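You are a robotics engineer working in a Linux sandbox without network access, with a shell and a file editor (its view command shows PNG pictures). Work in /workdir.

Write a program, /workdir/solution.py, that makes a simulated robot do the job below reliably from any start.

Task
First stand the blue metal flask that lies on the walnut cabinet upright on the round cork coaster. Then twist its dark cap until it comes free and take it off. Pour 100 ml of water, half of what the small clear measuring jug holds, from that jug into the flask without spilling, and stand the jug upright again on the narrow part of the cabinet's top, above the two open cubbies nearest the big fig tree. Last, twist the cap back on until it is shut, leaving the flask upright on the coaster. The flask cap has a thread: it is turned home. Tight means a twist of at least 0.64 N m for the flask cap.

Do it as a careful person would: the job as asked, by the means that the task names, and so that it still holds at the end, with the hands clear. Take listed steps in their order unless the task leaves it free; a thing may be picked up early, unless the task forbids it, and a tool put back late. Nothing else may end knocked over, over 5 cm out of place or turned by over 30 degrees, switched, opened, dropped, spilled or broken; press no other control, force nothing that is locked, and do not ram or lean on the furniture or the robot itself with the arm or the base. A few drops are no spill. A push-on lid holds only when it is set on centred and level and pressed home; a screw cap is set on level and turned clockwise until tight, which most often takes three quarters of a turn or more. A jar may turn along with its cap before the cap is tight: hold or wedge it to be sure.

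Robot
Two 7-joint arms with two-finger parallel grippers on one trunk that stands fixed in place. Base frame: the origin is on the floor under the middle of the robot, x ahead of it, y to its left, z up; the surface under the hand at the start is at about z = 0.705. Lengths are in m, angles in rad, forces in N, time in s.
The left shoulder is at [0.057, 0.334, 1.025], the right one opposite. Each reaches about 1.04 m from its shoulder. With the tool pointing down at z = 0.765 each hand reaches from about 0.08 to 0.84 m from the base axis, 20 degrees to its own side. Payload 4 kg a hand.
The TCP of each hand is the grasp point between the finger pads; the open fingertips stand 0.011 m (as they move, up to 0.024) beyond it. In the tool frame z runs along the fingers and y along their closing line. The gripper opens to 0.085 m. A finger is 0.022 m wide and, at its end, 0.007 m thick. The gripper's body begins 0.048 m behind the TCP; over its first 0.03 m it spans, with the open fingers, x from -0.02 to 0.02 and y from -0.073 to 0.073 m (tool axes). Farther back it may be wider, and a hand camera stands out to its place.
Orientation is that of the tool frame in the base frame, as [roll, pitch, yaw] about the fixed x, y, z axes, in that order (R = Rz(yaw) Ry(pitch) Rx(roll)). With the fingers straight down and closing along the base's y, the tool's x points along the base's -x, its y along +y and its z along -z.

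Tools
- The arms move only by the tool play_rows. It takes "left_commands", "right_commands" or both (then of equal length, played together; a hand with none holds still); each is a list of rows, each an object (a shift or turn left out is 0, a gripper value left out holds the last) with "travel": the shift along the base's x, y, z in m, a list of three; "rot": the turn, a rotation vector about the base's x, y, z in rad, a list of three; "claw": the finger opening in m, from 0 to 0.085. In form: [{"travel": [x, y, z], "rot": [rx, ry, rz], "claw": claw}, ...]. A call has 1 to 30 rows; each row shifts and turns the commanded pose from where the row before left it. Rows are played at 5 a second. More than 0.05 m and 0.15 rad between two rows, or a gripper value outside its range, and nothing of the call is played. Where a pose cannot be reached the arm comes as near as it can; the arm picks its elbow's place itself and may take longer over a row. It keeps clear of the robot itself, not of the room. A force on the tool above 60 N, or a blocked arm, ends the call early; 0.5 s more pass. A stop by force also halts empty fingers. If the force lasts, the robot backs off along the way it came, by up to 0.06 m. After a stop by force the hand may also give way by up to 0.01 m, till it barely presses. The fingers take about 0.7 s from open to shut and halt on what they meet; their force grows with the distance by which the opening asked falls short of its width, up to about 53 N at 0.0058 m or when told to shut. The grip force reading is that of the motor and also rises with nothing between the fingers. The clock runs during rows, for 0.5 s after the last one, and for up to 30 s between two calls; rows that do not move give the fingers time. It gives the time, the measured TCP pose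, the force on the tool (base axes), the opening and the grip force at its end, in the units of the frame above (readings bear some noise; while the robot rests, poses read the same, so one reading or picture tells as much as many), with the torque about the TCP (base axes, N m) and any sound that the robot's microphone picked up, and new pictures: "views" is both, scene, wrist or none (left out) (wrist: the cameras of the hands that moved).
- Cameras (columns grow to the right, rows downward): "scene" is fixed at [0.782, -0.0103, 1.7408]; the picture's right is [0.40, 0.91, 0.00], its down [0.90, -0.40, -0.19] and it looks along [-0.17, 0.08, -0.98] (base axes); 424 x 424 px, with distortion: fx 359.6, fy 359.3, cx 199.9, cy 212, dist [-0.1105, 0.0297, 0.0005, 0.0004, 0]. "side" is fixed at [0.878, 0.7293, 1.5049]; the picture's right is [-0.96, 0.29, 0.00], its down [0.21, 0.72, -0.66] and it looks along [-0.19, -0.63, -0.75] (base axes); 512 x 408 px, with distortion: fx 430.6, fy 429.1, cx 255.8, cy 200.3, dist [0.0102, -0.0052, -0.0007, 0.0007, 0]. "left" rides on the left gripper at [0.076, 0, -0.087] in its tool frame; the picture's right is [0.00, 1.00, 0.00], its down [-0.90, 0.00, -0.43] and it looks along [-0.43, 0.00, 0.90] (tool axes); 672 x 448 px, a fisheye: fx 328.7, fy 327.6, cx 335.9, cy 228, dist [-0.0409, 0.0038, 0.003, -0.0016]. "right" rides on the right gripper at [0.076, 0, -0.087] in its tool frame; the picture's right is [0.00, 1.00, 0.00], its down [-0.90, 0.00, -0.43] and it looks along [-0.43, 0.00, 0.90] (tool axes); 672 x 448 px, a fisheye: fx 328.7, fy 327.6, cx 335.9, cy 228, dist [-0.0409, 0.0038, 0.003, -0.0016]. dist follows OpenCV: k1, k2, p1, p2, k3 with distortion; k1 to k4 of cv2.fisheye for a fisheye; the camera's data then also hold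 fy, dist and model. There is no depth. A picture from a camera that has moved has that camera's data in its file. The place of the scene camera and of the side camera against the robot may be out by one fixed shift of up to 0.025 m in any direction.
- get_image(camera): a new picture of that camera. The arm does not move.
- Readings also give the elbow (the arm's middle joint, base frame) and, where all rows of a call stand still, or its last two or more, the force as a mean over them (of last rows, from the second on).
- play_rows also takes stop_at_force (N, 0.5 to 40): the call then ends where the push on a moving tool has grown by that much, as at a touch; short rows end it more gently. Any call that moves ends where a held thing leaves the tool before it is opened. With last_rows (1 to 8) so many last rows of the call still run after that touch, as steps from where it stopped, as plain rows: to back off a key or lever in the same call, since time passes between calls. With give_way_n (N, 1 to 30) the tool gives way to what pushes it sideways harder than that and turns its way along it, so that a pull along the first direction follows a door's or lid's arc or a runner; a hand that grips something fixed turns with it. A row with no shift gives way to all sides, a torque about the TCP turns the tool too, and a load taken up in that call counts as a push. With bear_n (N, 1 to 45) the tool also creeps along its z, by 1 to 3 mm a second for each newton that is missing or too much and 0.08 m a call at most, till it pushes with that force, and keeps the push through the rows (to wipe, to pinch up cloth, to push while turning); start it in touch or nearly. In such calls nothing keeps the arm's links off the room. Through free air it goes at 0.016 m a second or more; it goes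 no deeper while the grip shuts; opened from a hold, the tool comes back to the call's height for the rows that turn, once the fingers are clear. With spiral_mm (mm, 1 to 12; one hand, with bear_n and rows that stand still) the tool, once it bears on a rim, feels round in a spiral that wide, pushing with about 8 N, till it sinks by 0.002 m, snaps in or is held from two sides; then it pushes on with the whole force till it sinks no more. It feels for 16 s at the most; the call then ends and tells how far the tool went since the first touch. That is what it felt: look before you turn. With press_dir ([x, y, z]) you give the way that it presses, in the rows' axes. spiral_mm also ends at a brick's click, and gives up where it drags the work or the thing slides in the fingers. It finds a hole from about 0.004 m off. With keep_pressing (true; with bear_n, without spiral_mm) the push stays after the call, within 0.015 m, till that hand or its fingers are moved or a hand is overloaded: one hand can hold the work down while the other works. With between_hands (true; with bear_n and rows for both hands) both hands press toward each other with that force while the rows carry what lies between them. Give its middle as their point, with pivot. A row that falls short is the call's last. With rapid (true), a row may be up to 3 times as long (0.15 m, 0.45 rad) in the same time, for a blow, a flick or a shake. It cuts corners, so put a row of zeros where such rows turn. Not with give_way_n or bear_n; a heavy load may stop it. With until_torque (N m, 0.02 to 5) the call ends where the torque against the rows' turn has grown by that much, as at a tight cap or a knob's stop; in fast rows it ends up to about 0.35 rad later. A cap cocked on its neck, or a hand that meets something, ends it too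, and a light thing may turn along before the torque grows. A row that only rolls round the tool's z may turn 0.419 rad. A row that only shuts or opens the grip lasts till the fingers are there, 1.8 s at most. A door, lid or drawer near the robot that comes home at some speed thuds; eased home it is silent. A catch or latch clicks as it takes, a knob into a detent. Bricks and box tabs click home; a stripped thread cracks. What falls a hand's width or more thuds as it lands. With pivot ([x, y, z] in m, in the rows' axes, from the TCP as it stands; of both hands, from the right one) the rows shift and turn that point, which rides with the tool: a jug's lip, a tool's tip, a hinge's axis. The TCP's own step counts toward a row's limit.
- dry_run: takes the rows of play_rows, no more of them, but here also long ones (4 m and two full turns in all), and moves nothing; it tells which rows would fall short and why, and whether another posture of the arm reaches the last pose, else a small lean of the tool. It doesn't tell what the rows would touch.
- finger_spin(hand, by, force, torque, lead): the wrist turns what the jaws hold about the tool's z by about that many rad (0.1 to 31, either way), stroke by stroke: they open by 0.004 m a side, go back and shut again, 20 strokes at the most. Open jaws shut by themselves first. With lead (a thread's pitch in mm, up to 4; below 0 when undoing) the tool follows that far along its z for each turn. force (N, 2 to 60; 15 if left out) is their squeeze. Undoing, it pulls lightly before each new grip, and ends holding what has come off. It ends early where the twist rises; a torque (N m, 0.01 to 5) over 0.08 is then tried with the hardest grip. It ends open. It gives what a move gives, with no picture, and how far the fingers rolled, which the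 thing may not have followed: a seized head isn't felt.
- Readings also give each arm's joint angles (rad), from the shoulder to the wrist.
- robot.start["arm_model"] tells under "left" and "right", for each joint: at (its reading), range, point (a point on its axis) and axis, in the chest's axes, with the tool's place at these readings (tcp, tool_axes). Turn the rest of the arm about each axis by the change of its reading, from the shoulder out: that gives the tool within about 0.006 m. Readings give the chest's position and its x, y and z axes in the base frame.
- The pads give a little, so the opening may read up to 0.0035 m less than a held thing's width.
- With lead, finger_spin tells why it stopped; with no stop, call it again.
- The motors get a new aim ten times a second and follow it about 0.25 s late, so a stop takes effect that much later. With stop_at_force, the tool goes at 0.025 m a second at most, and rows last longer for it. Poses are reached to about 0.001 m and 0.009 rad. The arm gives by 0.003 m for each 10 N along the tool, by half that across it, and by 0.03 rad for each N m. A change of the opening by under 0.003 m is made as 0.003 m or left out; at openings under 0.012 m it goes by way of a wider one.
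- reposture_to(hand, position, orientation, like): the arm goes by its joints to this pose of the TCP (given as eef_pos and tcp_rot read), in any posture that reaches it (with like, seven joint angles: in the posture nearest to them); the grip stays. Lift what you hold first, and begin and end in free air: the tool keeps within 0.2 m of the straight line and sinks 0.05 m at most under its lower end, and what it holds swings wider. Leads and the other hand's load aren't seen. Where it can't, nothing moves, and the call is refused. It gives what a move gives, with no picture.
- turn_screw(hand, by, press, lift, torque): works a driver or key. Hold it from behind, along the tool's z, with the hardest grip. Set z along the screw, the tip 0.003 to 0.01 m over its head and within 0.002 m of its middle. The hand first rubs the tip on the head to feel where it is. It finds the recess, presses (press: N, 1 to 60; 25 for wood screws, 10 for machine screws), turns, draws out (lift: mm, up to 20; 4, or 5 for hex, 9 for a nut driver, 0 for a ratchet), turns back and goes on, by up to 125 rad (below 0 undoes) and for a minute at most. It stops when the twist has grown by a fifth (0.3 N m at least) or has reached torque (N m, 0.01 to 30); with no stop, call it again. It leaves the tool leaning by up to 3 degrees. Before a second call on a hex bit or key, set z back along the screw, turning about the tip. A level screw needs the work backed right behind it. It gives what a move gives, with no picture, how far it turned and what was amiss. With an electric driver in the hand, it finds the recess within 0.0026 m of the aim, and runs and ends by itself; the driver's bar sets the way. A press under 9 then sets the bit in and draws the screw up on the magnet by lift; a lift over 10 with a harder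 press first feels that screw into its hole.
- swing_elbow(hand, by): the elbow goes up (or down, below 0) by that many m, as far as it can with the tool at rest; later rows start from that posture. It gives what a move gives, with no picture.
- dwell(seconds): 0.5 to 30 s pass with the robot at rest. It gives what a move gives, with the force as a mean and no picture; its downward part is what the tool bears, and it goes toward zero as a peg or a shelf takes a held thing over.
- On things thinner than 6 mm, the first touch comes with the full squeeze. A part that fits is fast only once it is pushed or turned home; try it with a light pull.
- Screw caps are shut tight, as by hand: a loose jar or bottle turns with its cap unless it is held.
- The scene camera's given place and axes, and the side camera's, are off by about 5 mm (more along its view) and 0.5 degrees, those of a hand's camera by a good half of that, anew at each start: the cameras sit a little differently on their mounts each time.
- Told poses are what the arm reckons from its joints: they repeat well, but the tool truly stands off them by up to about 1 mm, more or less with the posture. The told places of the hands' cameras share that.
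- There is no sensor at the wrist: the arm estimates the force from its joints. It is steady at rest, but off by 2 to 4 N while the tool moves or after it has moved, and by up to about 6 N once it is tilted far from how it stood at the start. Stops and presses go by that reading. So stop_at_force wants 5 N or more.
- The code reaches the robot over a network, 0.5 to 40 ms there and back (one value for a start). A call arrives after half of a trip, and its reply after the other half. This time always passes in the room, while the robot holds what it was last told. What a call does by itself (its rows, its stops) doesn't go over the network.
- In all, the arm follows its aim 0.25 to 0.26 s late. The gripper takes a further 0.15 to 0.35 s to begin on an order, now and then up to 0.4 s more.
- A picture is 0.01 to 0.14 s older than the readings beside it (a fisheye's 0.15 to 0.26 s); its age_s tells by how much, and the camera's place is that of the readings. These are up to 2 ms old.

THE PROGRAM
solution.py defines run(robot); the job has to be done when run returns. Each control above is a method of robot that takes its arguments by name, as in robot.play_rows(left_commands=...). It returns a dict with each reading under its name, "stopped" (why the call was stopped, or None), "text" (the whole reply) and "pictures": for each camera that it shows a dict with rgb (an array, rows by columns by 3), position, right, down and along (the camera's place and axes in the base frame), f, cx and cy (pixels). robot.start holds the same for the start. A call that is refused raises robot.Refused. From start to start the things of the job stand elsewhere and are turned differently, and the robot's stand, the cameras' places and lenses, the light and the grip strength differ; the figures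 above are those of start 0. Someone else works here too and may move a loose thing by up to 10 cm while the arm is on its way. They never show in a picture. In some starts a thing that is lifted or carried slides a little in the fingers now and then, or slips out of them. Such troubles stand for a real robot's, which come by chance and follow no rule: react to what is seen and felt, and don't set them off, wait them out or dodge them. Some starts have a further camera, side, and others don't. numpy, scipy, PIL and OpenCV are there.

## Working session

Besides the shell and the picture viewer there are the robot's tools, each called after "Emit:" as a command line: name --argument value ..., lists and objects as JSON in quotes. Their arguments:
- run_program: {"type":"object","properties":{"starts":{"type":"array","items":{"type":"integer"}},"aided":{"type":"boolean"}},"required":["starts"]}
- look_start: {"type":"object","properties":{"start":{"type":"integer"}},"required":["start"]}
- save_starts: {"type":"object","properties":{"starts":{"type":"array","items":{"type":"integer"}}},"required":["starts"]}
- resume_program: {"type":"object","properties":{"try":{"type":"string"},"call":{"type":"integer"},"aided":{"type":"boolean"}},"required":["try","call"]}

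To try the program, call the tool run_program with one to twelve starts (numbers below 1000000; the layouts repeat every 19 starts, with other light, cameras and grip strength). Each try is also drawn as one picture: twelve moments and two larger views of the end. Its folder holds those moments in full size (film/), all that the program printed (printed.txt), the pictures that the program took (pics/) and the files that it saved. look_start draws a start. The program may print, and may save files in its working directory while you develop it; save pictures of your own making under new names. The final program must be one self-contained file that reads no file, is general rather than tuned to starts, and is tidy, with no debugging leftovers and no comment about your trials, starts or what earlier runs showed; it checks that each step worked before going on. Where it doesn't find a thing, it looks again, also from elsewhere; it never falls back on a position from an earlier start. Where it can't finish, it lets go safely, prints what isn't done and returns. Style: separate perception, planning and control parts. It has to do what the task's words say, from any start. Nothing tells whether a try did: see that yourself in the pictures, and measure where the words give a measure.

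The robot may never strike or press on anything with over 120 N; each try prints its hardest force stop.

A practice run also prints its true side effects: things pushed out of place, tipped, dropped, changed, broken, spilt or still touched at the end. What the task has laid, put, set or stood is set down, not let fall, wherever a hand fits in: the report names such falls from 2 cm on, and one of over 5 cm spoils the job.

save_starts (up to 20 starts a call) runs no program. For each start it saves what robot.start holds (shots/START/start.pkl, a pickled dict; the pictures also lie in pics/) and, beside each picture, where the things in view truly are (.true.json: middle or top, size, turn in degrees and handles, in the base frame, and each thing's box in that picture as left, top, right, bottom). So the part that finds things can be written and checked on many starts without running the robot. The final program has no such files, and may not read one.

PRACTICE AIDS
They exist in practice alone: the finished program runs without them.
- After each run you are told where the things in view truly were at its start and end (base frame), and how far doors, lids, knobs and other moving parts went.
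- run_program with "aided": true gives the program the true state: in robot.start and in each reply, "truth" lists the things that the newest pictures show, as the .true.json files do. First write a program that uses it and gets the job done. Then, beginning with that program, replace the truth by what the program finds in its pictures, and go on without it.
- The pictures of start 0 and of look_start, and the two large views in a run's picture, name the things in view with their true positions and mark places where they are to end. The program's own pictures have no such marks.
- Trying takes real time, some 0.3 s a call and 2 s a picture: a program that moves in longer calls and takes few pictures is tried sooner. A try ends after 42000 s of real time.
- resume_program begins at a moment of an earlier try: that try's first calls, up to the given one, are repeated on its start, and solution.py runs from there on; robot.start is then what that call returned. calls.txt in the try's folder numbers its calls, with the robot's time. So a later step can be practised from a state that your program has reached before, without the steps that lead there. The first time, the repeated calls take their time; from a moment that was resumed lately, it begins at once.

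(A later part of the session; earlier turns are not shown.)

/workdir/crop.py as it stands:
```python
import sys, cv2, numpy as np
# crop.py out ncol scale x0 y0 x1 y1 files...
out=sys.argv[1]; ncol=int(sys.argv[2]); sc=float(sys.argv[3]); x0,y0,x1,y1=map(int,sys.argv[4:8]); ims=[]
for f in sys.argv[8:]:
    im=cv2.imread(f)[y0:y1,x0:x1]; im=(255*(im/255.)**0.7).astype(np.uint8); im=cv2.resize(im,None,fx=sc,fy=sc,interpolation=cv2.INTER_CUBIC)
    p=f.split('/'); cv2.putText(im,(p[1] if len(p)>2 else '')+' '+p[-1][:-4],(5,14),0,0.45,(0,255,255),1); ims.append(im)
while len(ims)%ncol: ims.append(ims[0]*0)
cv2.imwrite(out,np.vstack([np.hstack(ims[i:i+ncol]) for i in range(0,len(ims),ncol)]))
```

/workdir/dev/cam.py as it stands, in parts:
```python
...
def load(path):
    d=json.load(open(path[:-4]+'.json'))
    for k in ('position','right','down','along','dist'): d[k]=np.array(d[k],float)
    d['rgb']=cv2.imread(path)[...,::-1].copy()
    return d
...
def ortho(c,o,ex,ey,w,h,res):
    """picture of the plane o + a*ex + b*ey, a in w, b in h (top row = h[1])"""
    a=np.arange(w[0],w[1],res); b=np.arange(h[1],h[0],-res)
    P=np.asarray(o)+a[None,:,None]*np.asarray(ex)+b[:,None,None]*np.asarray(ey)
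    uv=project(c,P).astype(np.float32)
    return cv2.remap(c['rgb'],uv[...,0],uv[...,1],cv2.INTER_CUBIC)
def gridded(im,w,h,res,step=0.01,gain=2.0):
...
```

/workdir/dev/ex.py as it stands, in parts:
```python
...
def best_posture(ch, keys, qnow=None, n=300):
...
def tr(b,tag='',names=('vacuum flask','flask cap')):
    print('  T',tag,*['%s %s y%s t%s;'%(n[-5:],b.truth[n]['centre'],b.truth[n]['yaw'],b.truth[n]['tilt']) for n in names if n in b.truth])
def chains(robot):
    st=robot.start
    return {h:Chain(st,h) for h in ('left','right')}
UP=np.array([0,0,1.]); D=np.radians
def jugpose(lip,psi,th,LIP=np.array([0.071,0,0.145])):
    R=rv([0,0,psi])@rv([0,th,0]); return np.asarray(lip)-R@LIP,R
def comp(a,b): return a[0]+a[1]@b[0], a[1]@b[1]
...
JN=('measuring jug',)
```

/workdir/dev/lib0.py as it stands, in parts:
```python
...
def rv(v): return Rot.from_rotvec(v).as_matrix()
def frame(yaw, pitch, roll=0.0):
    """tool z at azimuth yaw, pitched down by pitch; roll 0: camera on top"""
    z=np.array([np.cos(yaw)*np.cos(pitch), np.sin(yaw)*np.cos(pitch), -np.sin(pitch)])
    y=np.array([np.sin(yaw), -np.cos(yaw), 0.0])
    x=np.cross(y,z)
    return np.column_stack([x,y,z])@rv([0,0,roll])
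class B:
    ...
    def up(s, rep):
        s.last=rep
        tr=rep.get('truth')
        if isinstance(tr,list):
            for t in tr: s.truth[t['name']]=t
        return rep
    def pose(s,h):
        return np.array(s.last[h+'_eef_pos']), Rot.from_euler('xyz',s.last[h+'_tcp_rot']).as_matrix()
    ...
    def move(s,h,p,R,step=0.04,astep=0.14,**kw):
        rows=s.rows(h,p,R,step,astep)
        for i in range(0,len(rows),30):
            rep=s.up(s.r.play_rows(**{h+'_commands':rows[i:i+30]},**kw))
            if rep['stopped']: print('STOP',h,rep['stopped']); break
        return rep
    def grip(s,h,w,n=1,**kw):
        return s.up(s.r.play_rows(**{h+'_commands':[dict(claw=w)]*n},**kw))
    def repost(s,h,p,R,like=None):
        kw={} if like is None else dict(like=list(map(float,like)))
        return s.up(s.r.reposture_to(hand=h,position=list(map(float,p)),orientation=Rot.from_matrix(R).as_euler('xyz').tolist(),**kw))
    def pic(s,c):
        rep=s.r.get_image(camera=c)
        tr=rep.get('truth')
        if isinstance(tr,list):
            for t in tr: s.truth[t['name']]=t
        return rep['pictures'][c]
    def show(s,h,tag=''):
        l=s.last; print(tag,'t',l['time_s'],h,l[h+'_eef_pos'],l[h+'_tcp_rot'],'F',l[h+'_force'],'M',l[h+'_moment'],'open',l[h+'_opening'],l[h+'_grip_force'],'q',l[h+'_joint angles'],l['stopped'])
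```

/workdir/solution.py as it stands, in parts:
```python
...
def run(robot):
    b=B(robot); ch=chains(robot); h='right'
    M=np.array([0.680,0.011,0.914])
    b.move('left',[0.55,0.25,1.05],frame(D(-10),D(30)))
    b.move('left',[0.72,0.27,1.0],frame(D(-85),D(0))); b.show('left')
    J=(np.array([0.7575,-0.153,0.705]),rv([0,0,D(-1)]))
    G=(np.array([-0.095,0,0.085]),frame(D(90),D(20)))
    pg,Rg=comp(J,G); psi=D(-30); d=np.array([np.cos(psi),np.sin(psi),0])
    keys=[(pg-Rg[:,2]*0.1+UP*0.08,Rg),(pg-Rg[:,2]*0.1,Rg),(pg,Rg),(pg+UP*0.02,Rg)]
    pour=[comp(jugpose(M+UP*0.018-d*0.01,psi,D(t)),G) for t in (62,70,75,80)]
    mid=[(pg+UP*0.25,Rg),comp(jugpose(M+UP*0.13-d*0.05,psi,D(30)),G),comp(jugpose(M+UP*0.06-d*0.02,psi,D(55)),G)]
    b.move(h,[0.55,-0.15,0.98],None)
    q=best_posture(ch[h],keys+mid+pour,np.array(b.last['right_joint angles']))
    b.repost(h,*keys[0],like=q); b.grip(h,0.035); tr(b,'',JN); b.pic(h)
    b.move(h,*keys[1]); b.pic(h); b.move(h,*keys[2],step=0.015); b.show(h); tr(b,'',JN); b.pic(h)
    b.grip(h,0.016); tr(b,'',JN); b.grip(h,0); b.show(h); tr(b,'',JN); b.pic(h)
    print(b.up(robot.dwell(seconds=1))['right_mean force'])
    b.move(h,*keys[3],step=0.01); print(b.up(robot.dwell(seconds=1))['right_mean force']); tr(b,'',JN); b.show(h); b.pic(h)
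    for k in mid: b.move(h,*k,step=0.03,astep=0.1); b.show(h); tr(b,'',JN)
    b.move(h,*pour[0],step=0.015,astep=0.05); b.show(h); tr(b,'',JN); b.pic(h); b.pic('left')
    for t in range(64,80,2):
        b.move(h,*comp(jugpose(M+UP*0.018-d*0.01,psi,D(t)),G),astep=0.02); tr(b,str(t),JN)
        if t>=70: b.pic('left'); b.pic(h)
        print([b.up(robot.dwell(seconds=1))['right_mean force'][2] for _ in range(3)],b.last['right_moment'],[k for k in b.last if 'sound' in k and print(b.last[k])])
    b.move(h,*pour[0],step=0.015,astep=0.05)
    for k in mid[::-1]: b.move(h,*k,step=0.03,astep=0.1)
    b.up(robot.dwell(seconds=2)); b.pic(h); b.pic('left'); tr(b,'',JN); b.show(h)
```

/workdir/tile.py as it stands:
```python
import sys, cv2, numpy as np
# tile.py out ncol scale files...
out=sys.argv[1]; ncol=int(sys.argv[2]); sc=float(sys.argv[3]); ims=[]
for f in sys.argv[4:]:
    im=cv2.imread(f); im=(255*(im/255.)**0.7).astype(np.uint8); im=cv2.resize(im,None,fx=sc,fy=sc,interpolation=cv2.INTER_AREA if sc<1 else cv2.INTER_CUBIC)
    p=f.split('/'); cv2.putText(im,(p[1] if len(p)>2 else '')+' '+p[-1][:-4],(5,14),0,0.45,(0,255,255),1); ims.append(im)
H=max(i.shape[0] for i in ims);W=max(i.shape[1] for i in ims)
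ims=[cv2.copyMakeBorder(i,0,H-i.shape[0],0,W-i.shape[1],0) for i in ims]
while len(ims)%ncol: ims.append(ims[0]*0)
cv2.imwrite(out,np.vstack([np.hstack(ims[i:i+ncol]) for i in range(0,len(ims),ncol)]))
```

View /workdir/v/a.png

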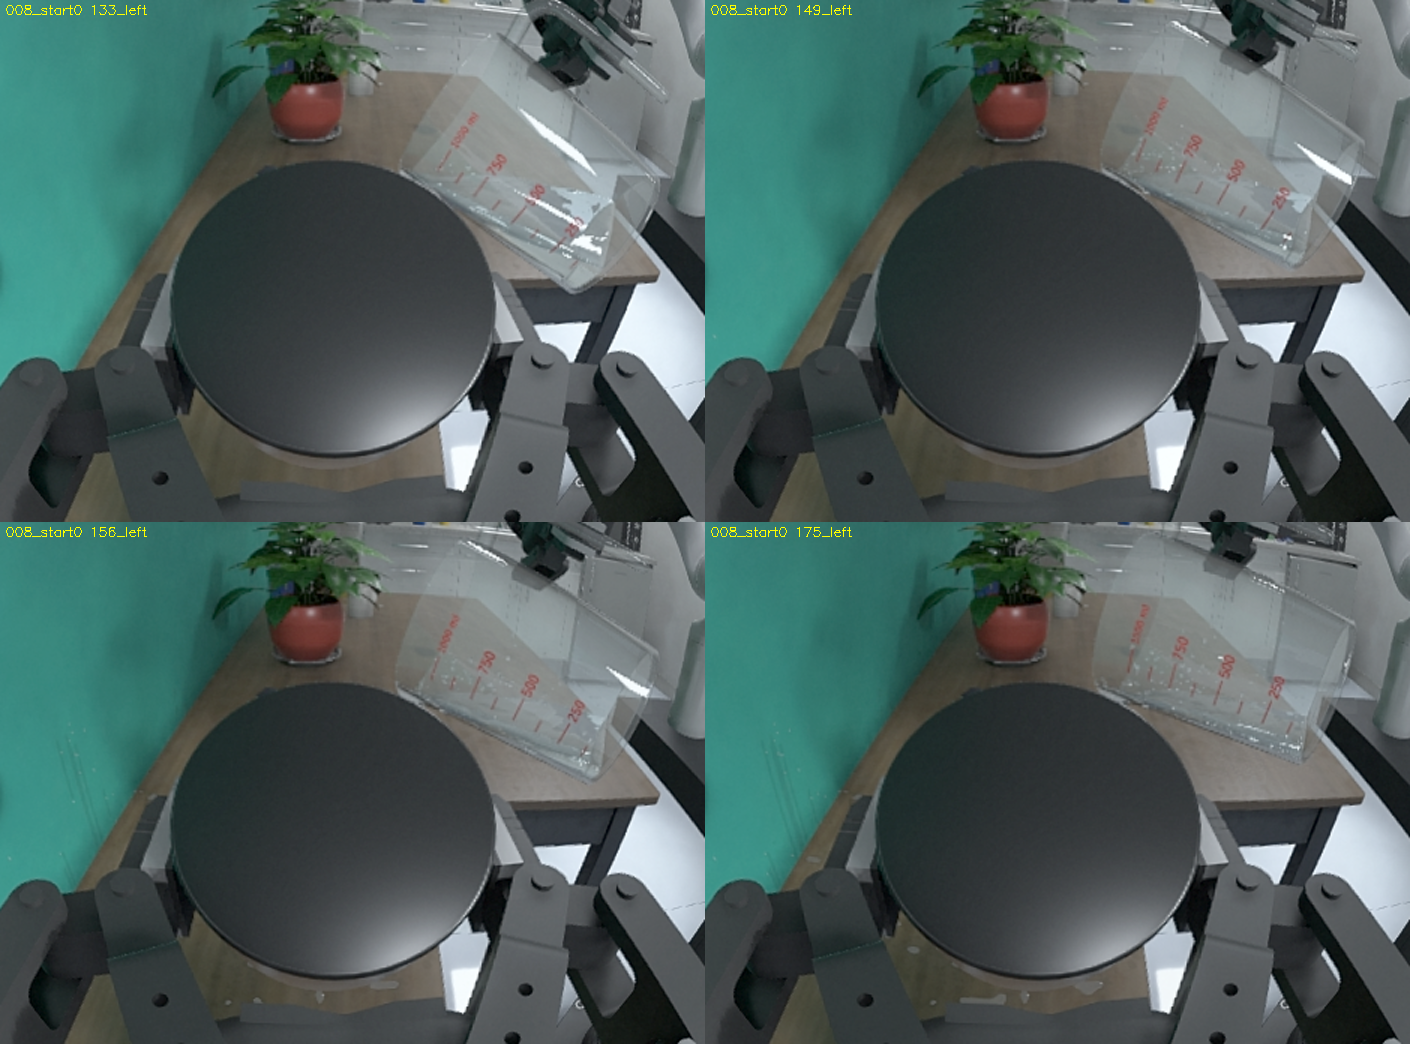

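```bash
cd /workdir
sed -n 82,104p runs/008_start0/calls.txt | tr '\n' ';'
cat > dev/e4.py <<'E'
def run(robot):
    b=B(robot); ch=chains(robot); h='right'
    M=np.array([0.680,0.011,0.914])
    G=(np.array([-0.095,0,0.085]),frame(D(90),D(20)))
    psi=D(-30); d=np.array([np.cos(psi),np.sin(psi),0]); s=np.array([-d[1],d[0],0])
    b.move('left',[0.75,0.17,0.875],frame(D(-105),D(0))); b.show('left')
    lip=M+UP*0.018+d*0.002-s*0.007
    b.move(h,*comp(jugpose(lip,psi,D(62)),G),step=0.015,astep=0.05); b.show(h); tr(b,'',JN); b.pic('left')
    for t in range(65,76,1):
        b.move(h,*comp(jugpose(lip,psi,D(t)),G),astep=0.02); tr(b,str(t),JN)
        if t>=67: b.pic('left')
    b.up(robot.dwell(seconds=3)); b.pic('left')
    b.move(h,*comp(jugpose(lip,psi,D(62)),G),step=0.015,astep=0.05); b.pic('left')
E
cat dev/lib0.py dev/kin.py dev/ex.py dev/e4.py > solution.py
```

```text
82 141.9 s play_rows;83 144.8 s play_rows;84 146.3 s play_rows;85 150.7 s reposture_to;86 152.2 s play_rows;87 152.2 s get_image;88 153.2 s play_rows;89 153.2 s get_image;90 155.1 s play_rows;91 155.1 s get_image;92 156.3 s play_rows;93 157.4 s play_rows;94 157.4 s get_image;95 158.9 s dwell;96 160.1 s play_rows;97 161.6 s dwell;98 161.6 s get_image;99 163.7 s play_rows;100 167.2 s play_rows;101 168.7 s play_rows;102 169.9 s play_rows;103 169.9 s get_image;104 169.9 s get_image;
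```

Emit:
resume_program --try "008_start0" --call 101 --aided true

```text
start 0: the program ran to its end; ended at 187 s after 27 calls; force stops 0; side effects: measuring jug tipped; pothos saucer was pushed out of place; flask/cap is still touched; measuring jug is still touched; picture: runs/009_start0/film.png
truly, at the start (base frame, m): vacuum flask middle [0.763, 0.182, 0.738], turned 96.0 degrees; coaster middle [0.683, 0.012, 0.708], turned -175.0 degrees; measuring jug middle [0.743, -0.153, 0.777], turned 179.0 degrees; narrow walnut top top [0.81, 0.168, 0.705], turned -90.0 degrees; flask cap middle [0.664, 0.172, 0.738], turned 96.0 degrees
truly, at the end (base frame, m): vacuum flask middle [0.68, 0.011, 0.812], turned -101.0 degrees; coaster middle [0.685, 0.011, 0.708], turned -175.0 degrees; measuring jug middle [0.59, 0.062, 0.973], turned 155.0 degrees; narrow walnut top top [0.81, 0.168, 0.705], turned -90.0 degrees; flask cap middle [0.734, 0.216, 0.936], turned -24.0 degrees
 t 170.7 left [0.7341, 0.2159, 0.9329] [2.651, -1.567, -1.171] F [2.4, 1.2, 4.6] M [0.31, -0.03, -0.24] open 0.0655 53.1 q [-0.297, 1.714, -1.616, 0.101, 0.105, 1.854, 1.714] None
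 t 171.8 right [0.5648, 0.07, 1.0506] [-1.747, -0.457, -0.132] F [-3.0, 1.1, -3.9] M [0.09, -0.02, -0.04] open 0.0097 52.9 q [0.037, 0.707, -0.279, 1.812, 1.377, -1.031, -1.689] None
  T  g jug [0.592, 0.06, 0.975] y153.0 t64;
  T 65 g jug [0.595, 0.058, 0.979] y153.0 t67;
  T 66 g jug [0.594, 0.058, 0.981] y153.0 t68;
  T 67 g jug [0.595, 0.056, 0.983] y152.0 t69;
  T 68 g jug [0.595, 0.06, 0.984] y157.0 t70;
  T 69 g jug [0.595, 0.059, 0.985] y157.0 t71;
  T 70 g jug [0.597, 0.059, 0.988] y157.0 t72;
  T 71 g jug [0.597, 0.058, 0.989] y158.0 t73;
  T 72 g jug [0.597, 0.059, 0.991] y159.0 t74;
  T 73 g jug [0.599, 0.058, 0.992] y159.0 t75;
  T 74 g jug [0.599, 0.057, 0.994] y159.0 t76;
  T 75 g jug [0.601, 0.057, 0.994] y161.0 t77;
```

```bash
cd /workdir; python3 crop.py v/a.png 3 1.6 230 20 560 240 $(ls runs/009_start0/pics/*left.png | tail -12)
```

```text
(no output)
```

View /workdir/v/a.png

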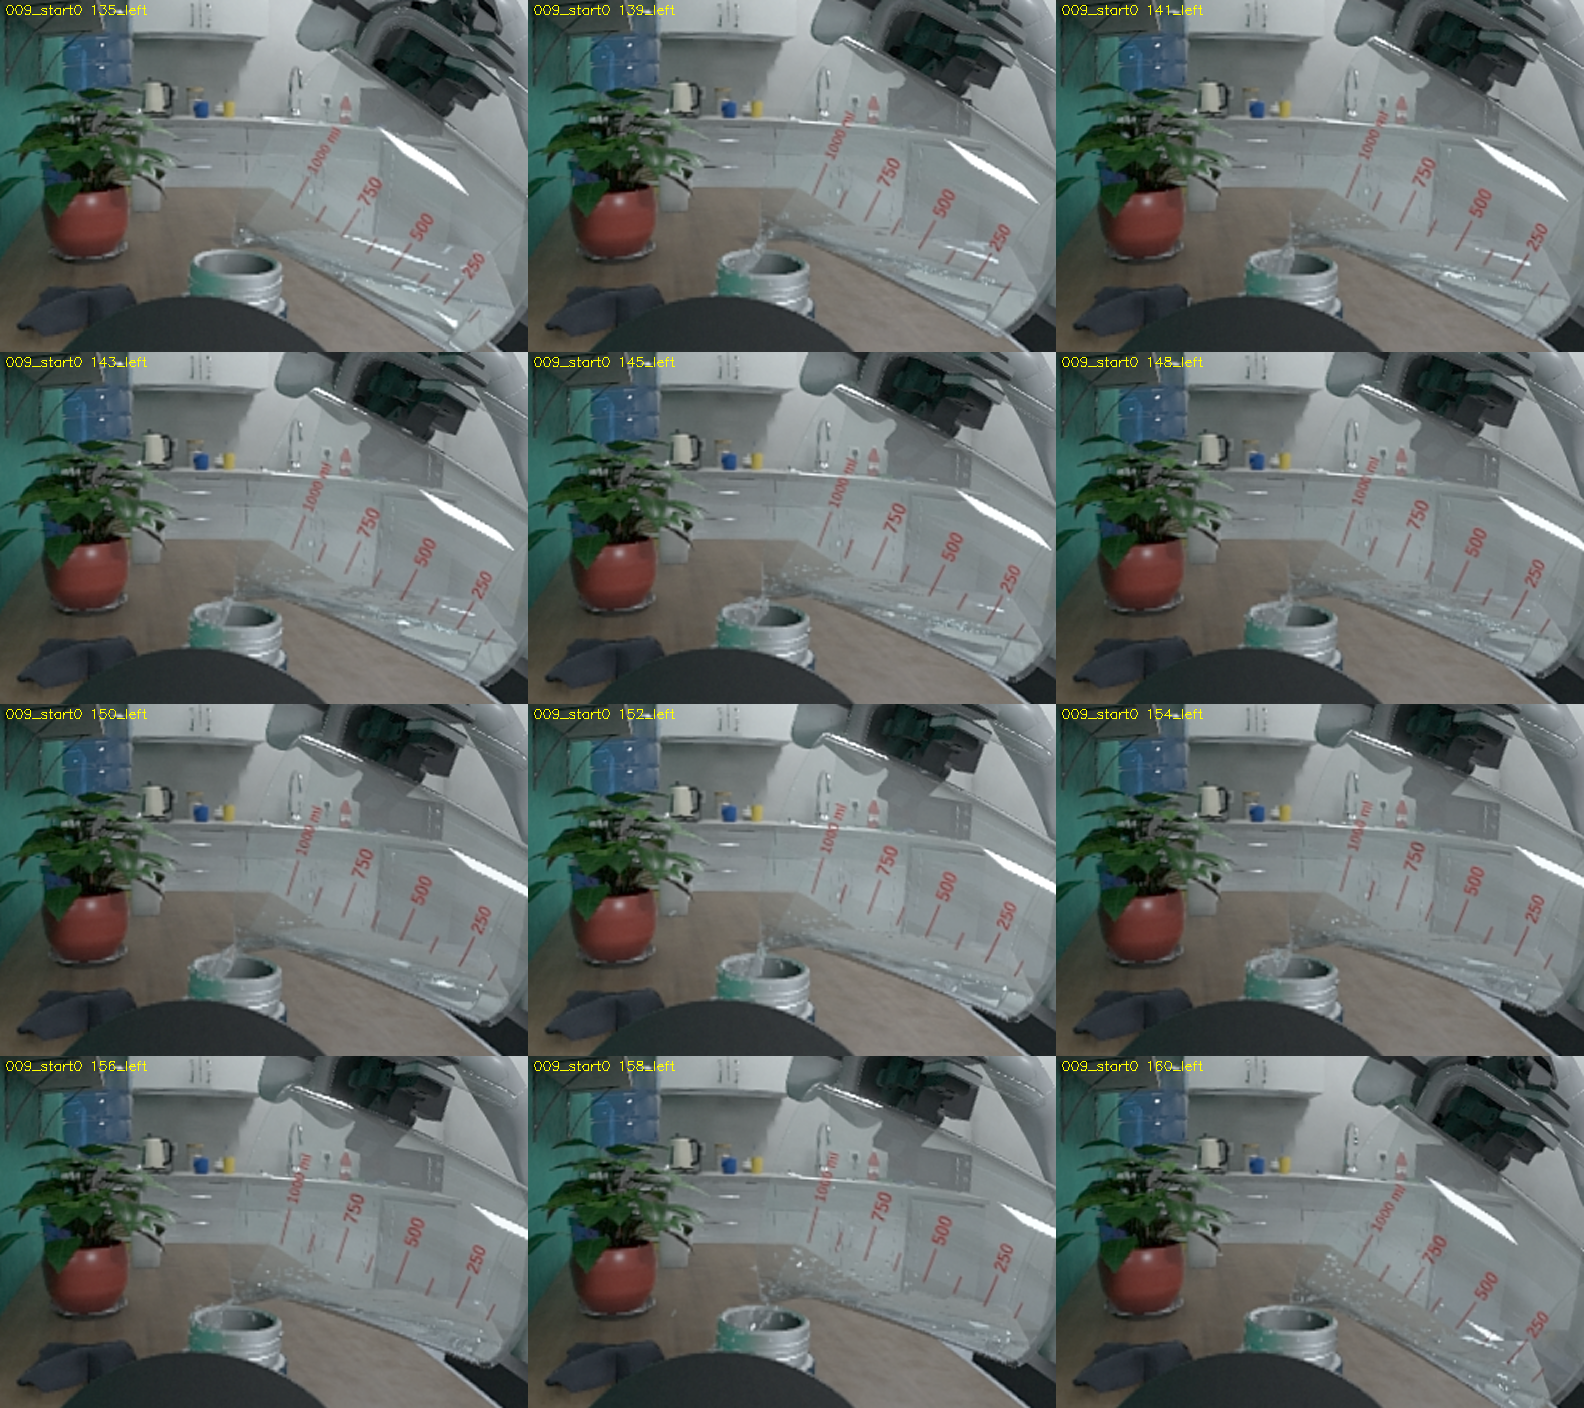

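```bash
cd /workdir
cat > dev/data.py <<'E'
import pickle, json, glob, numpy as np
def shot(s):
    d=pickle.load(open(f'/workdir/shots/{s}/start.pkl','rb')); T={}
    for f in glob.glob(f'/workdir/shots/{s}/pics/*.true.json'):
        for t in json.load(open(f))['things']: T[t['name']]=t
    F=T['vacuum flask']; yaw=np.radians(F['yaw']-96); u=np.array([np.cos(yaw),np.sin(yaw),0]); v=np.array([-u[1],u[0],0])
    o=np.array(F['centre'])+0.047*u-0.0135*v; o[2]=0.705
    return d,T,o,u,v
E
cat > /tmp/a.py <<'E'
import sys; sys.path.insert(0,'/workdir/dev')
from cam import *; from data import *
out=[]
for s,cam in [(12,'scene'),(5,'scene'),(0,'right')]:
    d,T,o,u,v=shot(s); w=(-0.5,1.2);h=(-0.7,0.25); res=0.002
    out.append(gridded(ortho(d['pictures'][cam],o,-v,u,w,h,res),w,h,res,0.1,1.6))
cv2.imwrite('/workdir/v/a.png',np.vstack(out))
for s in range(19):
    d,T,o,u,v=shot(s); R=np.array([u,v])
    print(s,'robot',(R@-o).round(2),'coaster',(R@(T['coaster']['centre']-o)).round(3),'jug',(R@(T['measuring jug']['centre']-o)).round(3),T['measuring jug']['yaw'], [ (n,(R@(t['centre']-o)).round(2)) for n,t in T.items() if n not in('coaster','measuring jug','vacuum flask','flask cap','narrow walnut top')])
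E
python3 /tmp/a.py
```

```text
0 robot [-0.81 -0.17] coaster [-0.127 -0.156] jug [-0.067 -0.322] 179.0 []
1 robot [-0.91 -0.07] coaster [-0.066 -0.144] jug [-0.088 -0.31 ] -17.0 []
2 robot [-0.91 -0.12] coaster [-0.135 -0.126] jug [ 0.065 -0.192] 116.0 []
3 robot [-0.81 -0.07] coaster [-0.111 -0.294] jug [ 0.091 -0.182] 159.0 []
4 robot [-0.86 -0.12] coaster [-0.062 -0.294] jug [ 0.104 -0.226] 176.0 []
5 robot [-0.86 -0.17] coaster [ 0.004 -0.135] jug [-0.057 -0.324] 75.0 []
6 robot [-0.91 -0.12] coaster [ 0.061 -0.188] jug [-0.097 -0.304] -89.0 []
7 robot [-0.86 -0.17] coaster [-0.111 -0.152] jug [ 0.043 -0.318] 71.0 []
8 robot [-0.81 -0.17] coaster [-0.068 -0.232] jug [ 0.118 -0.292] 52.0 []
9 robot [-0.86 -0.07] coaster [ 0.056 -0.103] jug [-0.006 -0.248] 13.0 []
10 robot [-0.86 -0.12] coaster [ 0.097 -0.121] jug [ 0.032 -0.294] 21.0 []
11 robot [-0.81 -0.17] coaster [ 0.028 -0.109] jug [-0.012 -0.254] -172.0 []
12 robot [-0.91 -0.12] coaster [ 0.06  -0.106] jug [-0.108 -0.183] 101.0 []
13 robot [-0.86 -0.07] coaster [-0.08  -0.109] jug [-0.018 -0.273] -28.0 []
14 robot [-0.86 -0.12] coaster [-0.112 -0.119] jug [ 0.031 -0.274] -21.0 []
15 robot [-0.86 -0.12] coaster [-0.136 -0.28 ] jug [ 0.058 -0.318] -122.0 []
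16 robot [-0.86 -0.07] coaster [-0.122 -0.124] jug [-0.029 -0.306] -130.0 []
17 robot [-0.81 -0.17] coaster [ 0.011 -0.118] jug [ 0.046 -0.288] 179.0 []
18 robot [-0.86 -0.07] coaster [-0.103 -0.114] jug [-0.046 -0.334] -105.0 []
```

View /workdir/v/a.png

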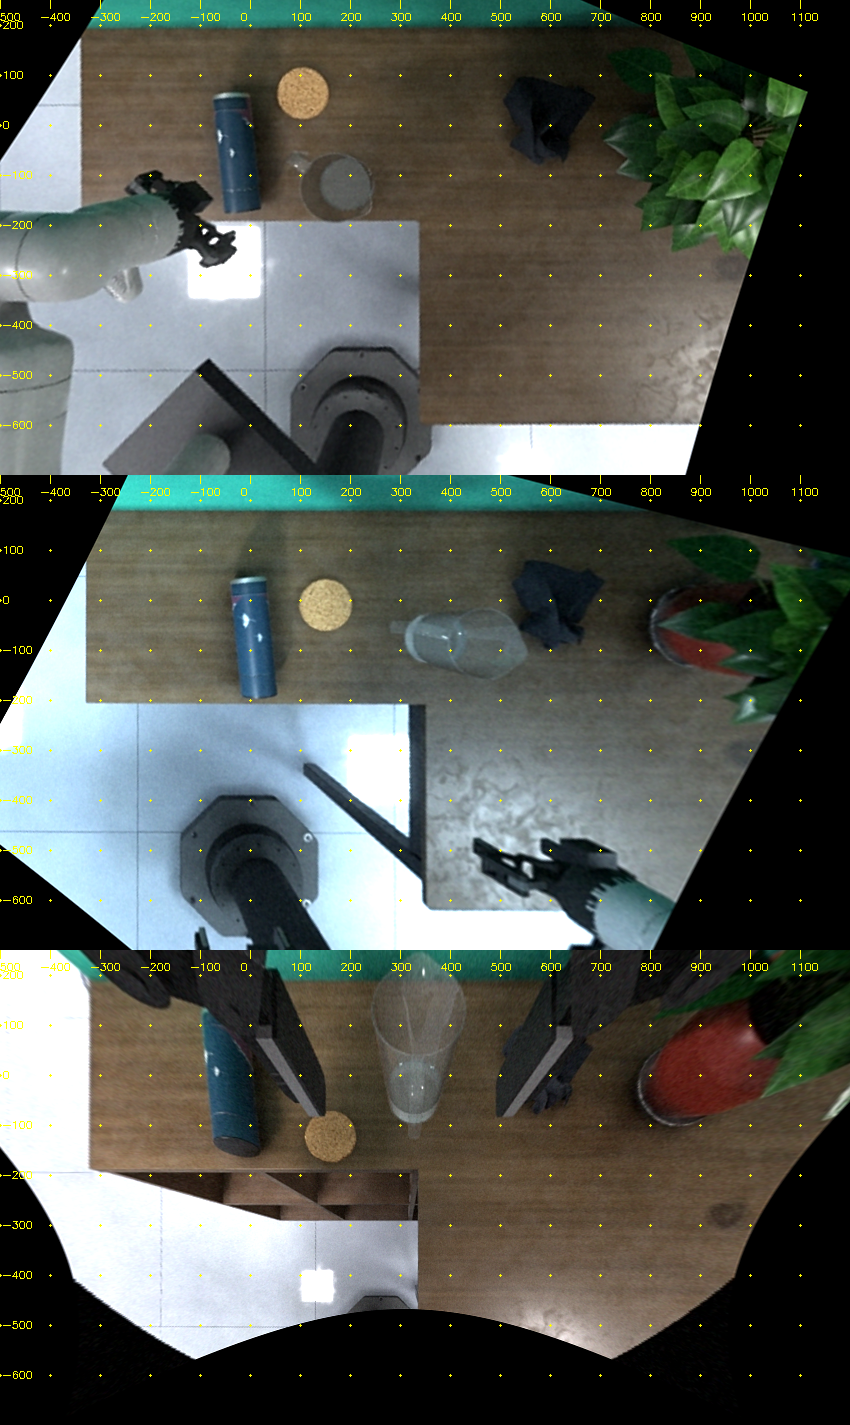

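```bash
cd /workdir
cat > dev/e5.py <<'E'
def run(robot):
    b=B(robot); ch=chains(robot); h='right'
    def jug():
        t=b.truth['measuring jug']; y=D(t['yaw']+180); return np.array([*t['centre'][:2],0.705])+0.0145*np.array([np.cos(y),np.sin(y),0]),rv([0,0,y])
    def pinch(g,side,p):
        Rz=rv([0,0,g]); return Rz@np.array([0.0565,0,0.132]), Rz@rv([0,D(5),0])@frame(side*np.pi/2,p)
    for name,G,w in [('rim-90',pinch(D(-90),1,D(55)),0.04),('rim140',pinch(D(140),-1,D(55)),0.04),('behind',(np.array([-0.095,0,0.10]),frame(0,D(30))),0.05)]:
        print('=====',name)
        J=jug(); pg,Rg=comp(J,G)
        pre=pg+UP*0.06 if 'rim' in name else pg-Rg[:,2]*0.06
        J2=(J[0]+UP*0.03,J[1]); J3=(J[0]+[-0.13,0,0.12],J[1]@rv([0,D(58),0]))
        if name=='rim-90': J3=(J[0]+[-0.2,0,0.12],J[1]@rv([0,0,D(60)])@rv([0,D(58),0]))
        keys=[(pre+UP*0.08,Rg),(pre,Rg),(pg,Rg),comp(J2,G),comp(J3,G)]
        q=best_posture(ch[h],keys,np.array(b.last['right_joint angles']))
        b.move(h,[0.55,-0.15,1.05],None)
        b.repost(h,keys[0][0]+[-0.08,0,0.05],Rg,like=q); b.grip(h,w); b.move(h,*keys[0]); b.move(h,*keys[1]); b.pic(h)
        b.move(h,*keys[2],step=0.015); tr(b,'at',JN)
        b.grip(h,0.0); b.show(h); tr(b,'grip',JN)
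        def rel(tag):
            p,R=b.pose(h); RJ=R@G[1].T; pj=p-RJ@G[0]; c=pj+RJ@[-0.0145,0,0.0725]
            print(tag,'expect',c,'tilt %.1f'%np.degrees(np.arccos(RJ[2,2])),'yaw %.1f'%np.degrees(np.arctan2(-RJ[1,0],-RJ[0,0]))); tr(b,'',JN)
        b.move(h,*keys[3],step=0.01); rel('lift'); b.pic(h)
        b.up(robot.dwell(seconds=8)); rel('lift later')
        b.move(h,*keys[4],step=0.02,astep=0.07); rel('tilt'); b.pic(h)
        b.up(robot.dwell(seconds=10)); rel('tilt later')
        b.move(h,*keys[3],step=0.02,astep=0.07); rel('back')
        b.move(h,pg-UP*0.01,Rg,step=0.005,stop_at_force=6); b.show(h)
        b.grip(h,w); tr(b,'down',JN); b.move(h,*keys[1]); b.move(h,*keys[0]); tr(b,'away',JN)
E
cat dev/lib0.py dev/kin.py dev/ex.py dev/e5.py > solution.py
```

```text
(no output)
```

Emit:
run_program --starts '[0]' --aided true

```text
start 0: the program ran to its end; ended at 145 s after 57 calls; force stops 0; side effects: none; picture: runs/010_start0/film.png
truly, at the start (base frame, m): vacuum flask middle [0.763, 0.182, 0.738], turned 96.0 degrees; coaster middle [0.683, 0.012, 0.708], turned -175.0 degrees; measuring jug middle [0.743, -0.153, 0.777], turned 179.0 degrees; narrow walnut top top [0.81, 0.168, 0.705], turned -90.0 degrees; flask cap middle [0.664, 0.172, 0.738], turned 96.0 degrees
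truly, at the end (base frame, m): vacuum flask middle [0.763, 0.182, 0.738], turned 96.0 degrees; coaster middle [0.683, 0.012, 0.708], turned -175.0 degrees; measuring jug middle [0.74, -0.148, 0.777], turned -179.0 degrees; narrow walnut top top [0.81, 0.168, 0.705], turned -90.0 degrees; flask cap middle [0.664, 0.172, 0.738], turned 96.0 degrees; dark cloth middle [0.804, -0.403, 0.721], its own corners [[0.783, -0.383, 0.706], [0.733, -0.44, 0.721], [0.861, -0.51, 0.706], [0.863, -0.363, 0.706]], 37% lying open
tilt 38.2 yaw 180.0
  T  g jug [0.703, -0.149, 0.846] y179.0 t36;
tilt later expect [ 0.7019 -0.1504  0.8456] tilt 38.2 yaw -179.9
  T  g jug [0.704, -0.149, 0.847] y179.0 t36;
back expect [ 0.7411 -0.1498  0.8066] tilt 0.6 yaw -179.9
  T  g jug [0.741, -0.149, 0.808] y179.0 t2;
STOP right stopped in row 8 (right hand): the force on the tool changed by as much as was asked; the commanded pose now lies on the row's line, as far along as the tool got
 t 92.0 right [0.7142, -0.1128, 0.8363] [3.035, -0.607, 0.934] F [-2.4, 0.6, -0.8] M [0.04, 0.09, 0.04] open 0.0076 53.0 q [-0.185, 0.942, -0.656, 1.51, 0.545, 0.309, 0.323] stopped in row 8 (right hand): the force on the tool changed by as much as was asked; the commanded pose now lies on the row's line, as far along as the tool got
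  T down g jug [0.745, -0.149, 0.777] y180.0 t0;
  T away g jug [0.745, -0.149, 0.777] y180.0 t0;
===== behind
posture [-0.0579  0.8548 -0.9111  2.1996 -0.852  -1.2558  0.7453] -> [-0.0238  0.992  -0.9976  0.8605 -2.3398 -1.5557  2.4749] score 0.32057431814572945 trav 2.5189343039019225
  T at g jug [0.745, -0.149, 0.777] y180.0 t0;
 t 109.2 right [0.6643, -0.1496, 0.8049] [-3.138, -1.047, -0.005] F [-3.8, 0.6, -0.3] M [0.11, -0.23, -0.07] open 0.0216 52.3 q [0.012, 1.117, -0.691, 2.049, -0.599, -1.264, 0.632] None
  T grip g jug [0.745, -0.149, 0.778] y-180.0 t0;
lift expect [ 0.7456 -0.1482  0.8076] tilt 0.1 yaw 179.8
  T  g jug [0.746, -0.148, 0.808] y-180.0 t0;
lift later expect [ 0.7454 -0.1482  0.8074] tilt 0.1 yaw 179.9
  T  g jug [0.746, -0.148, 0.808] y-180.0 t0;
tilt expect [ 0.6833 -0.1511  0.8753] tilt 57.9 yaw -179.9
  T  g jug [0.684, -0.15, 0.875] y-179.0 t58;
tilt later expect [ 0.683  -0.1508  0.8749] tilt 57.9 yaw 180.0
  T  g jug [0.684, -0.15, 0.874] y-179.0 t58;
back expect [ 0.7457 -0.1493  0.8076] tilt 0.6 yaw -179.9
  T  g jug [0.746, -0.149, 0.807] y-180.0 t1;
STOP right stopped in row 7 (right hand): the force on the tool changed by as much as was asked; the commanded pose now lies on the row's line, as far along as the tool got
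 t 141.3 right [0.6643, -0.1487, 0.8132] [3.14, -1.06, 0.003] F [-2.2, 2.0, -3.1] M [-0.05, 0.06, -0.3] open 0.0216 52.5 q [0.089, 1.051, -0.576, 2.059, -0.604, -1.206, 0.536] stopped in row 7 (right hand): the force on the tool changed by as much as was asked; the commanded pose now lies on the row's line, as far along as the tool got
  T down g jug [0.74, -0.148, 0.777] y-179.0 t0;
  T away g jug [0.74, -0.148, 0.777] y-179.0 t0;
```

```bash
cd /workdir; cut -c1-150 runs/010_start0/printed.txt | head -22; python3 tile.py v/a.png 3 0.8 $(ls runs/010_start0/pics/*right.png | tail -9)
```

```text
===== rim-90
posture [ 0.0843  0.6345 -0.1826  1.3923  0.3239  0.5258 -0.4736] -> [ 0.5166  1.6056 -0.2596  0.0349  0.5268  2.042   0.7911] score -1.0 trav 2.59295
  T at g jug [0.743, -0.153, 0.777] y179.0 t0;
 t 17.2 right [0.7561, -0.2103, 0.837] [-3.047, -0.605, -0.073] F [-2.2, 2.3, 1.5] M [-0.32, 0.03, -0.24] open 0.0072 53.1 q [0.152, 0.82, -0.073, 1.5
  T grip g jug [0.742, -0.154, 0.778] y-180.0 t1;
lift expect [ 0.7441 -0.1531  0.8066] tilt 0.2 yaw 179.1
  T  g jug [0.744, -0.153, 0.808] y-180.0 t2;
lift later expect [ 0.7429 -0.1527  0.8068] tilt 0.3 yaw 179.1
  T  g jug [0.743, -0.153, 0.808] y-180.0 t2;
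tilt expect [ 0.6071 -0.1129  0.8555] tilt 47.1 yaw -137.1
  T  g jug [0.608, -0.111, 0.856] y-135.0 t46;
tilt later expect [ 0.6074 -0.1129  0.8557] tilt 47.1 yaw -137.1
  T  g jug [0.608, -0.111, 0.856] y-135.0 t46;
back expect [ 0.741  -0.1539  0.8064] tilt 0.5 yaw 178.8
  T  g jug [0.741, -0.154, 0.808] y-180.0 t2;
STOP right stopped in row 8 (right hand): the force on the tool changed by as much as was asked; the commanded pose now lies on the row's line, as far
 t 48.5 right [0.7556, -0.2087, 0.8368] [-3.035, -0.604, -0.073] F [-4.1, 0.9, 0.2] M [-0.31, -0.04, -0.29] open 0.0072 52.7 q [0.141, 0.82, -0.082, 1
  T down g jug [0.743, -0.15, 0.777] y180.0 t0;
  T away g jug [0.743, -0.15, 0.777] y180.0 t0;
===== rim140
posture [-0.2525  0.7788 -0.8216  1.3641  0.4355  0.6359  0.3803] -> [ 0.3773  1.6731 -0.77    0.0349  0.3249  2.042   0.6366] score -1.0 trav 2.29385
  T at g jug [0.743, -0.15, 0.777] y180.0 t0;
```

View /workdir/v/a.png

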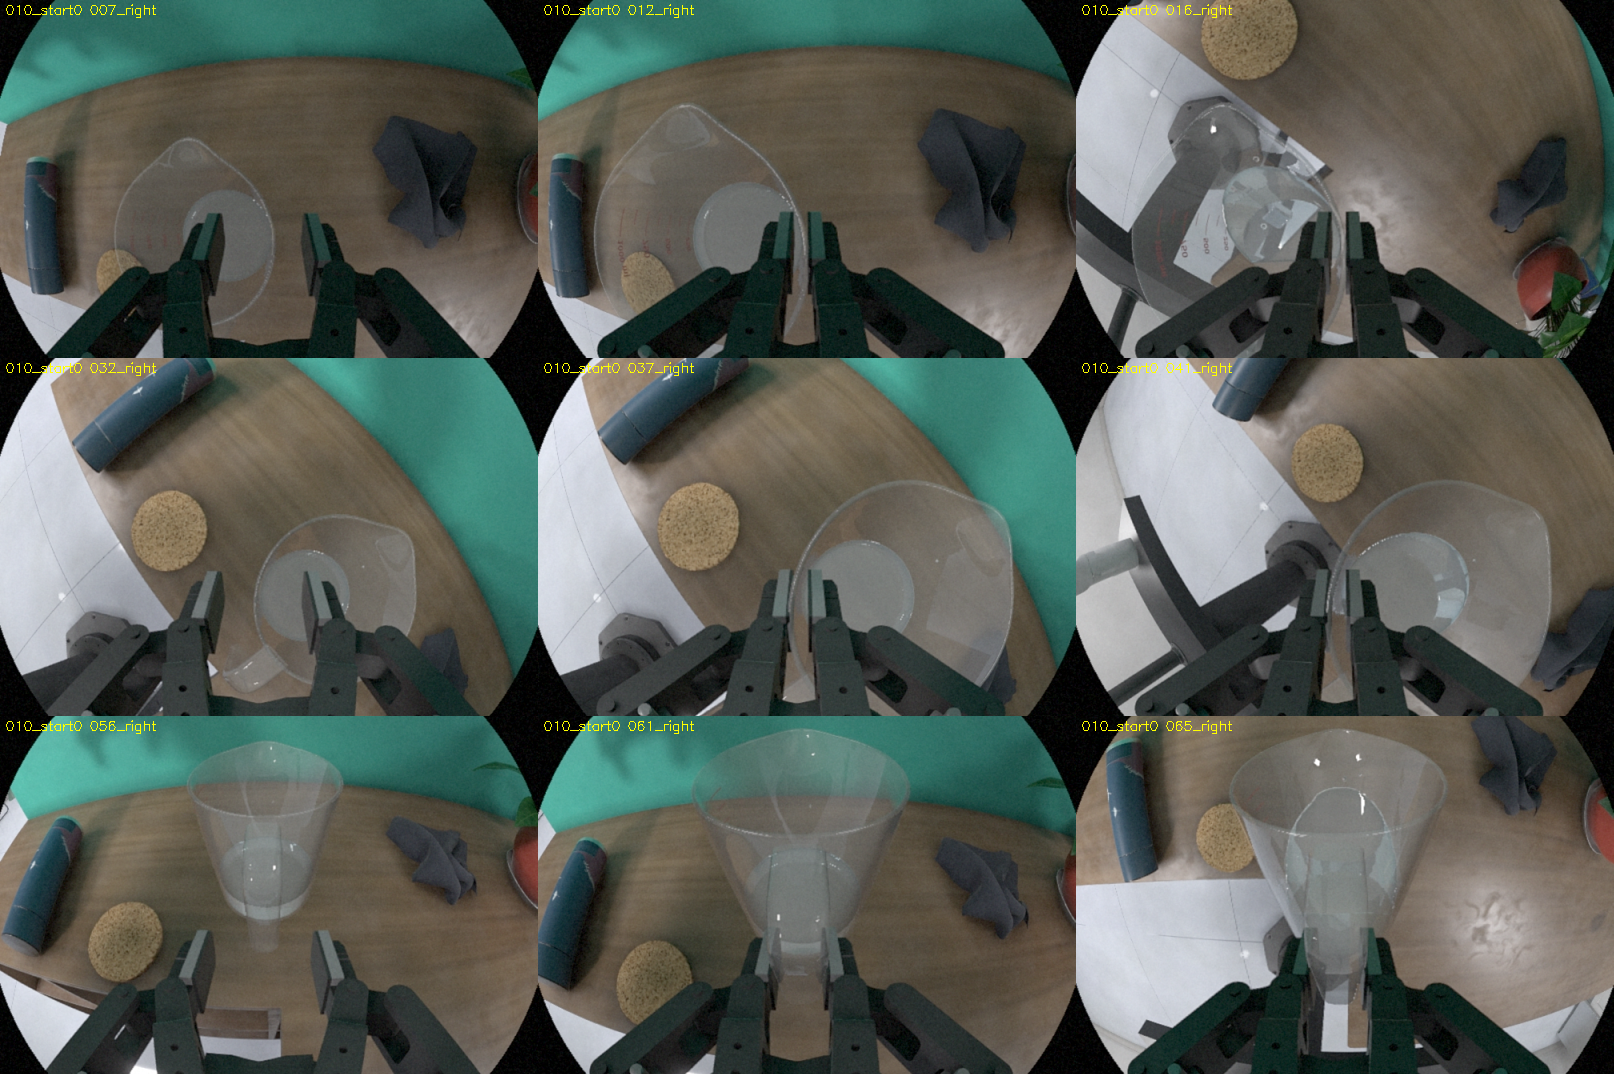

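```bash
cd /workdir
ls -la --time-style=full-iso runs/ | cut -c30-; ls -la --time-style=full-iso runs/010_start0/pics/*.png | cut -c30- | head -20
```

```text
6 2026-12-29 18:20:58.603847239 +0000 .
6 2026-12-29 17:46:31.791760064 +0000 ..
6 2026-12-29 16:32:01.967571534 +0000 002_start0
6 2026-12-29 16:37:17.271584833 +0000 003_start0
6 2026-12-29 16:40:17.547592437 +0000 004_start0
6 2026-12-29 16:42:07.303597066 +0000 005_start0
6 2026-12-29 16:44:15.123602458 +0000 006_start0
6 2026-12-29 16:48:32.999613334 +0000 007_start0
6 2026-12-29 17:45:10.243756625 +0000 008_start0
6 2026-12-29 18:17:30.363838456 +0000 009_start0
6 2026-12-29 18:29:12.091868053 +0000 010_start0
87 1970-01-01 00:00:00.000000000 +0000 runs/010_start0/pics/000_left.png
25 1970-01-01 00:00:00.000000000 +0000 runs/010_start0/pics/000_right.png
83 1970-01-01 00:00:00.000000000 +0000 runs/010_start0/pics/000_scene.png
22 1970-01-01 00:00:00.000000000 +0000 runs/010_start0/pics/000_side.png
78 1970-01-01 00:00:00.000000000 +0000 runs/010_start0/pics/007_right.png
71 1970-01-01 00:00:00.000000000 +0000 runs/010_start0/pics/012_right.png
42 1970-01-01 00:00:00.000000000 +0000 runs/010_start0/pics/016_right.png
95 1970-01-01 00:00:00.000000000 +0000 runs/010_start0/pics/032_right.png
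32 1970-01-01 00:00:00.000000000 +0000 runs/010_start0/pics/037_right.png
05 1970-01-01 00:00:00.000000000 +0000 runs/010_start0/pics/041_right.png
68 1970-01-01 00:00:00.000000000 +0000 runs/010_start0/pics/056_right.png
41 1970-01-01 00:00:00.000000000 +0000 runs/010_start0/pics/061_right.png
33 1970-01-01 00:00:00.000000000 +0000 runs/010_start0/pics/065_right.png
```

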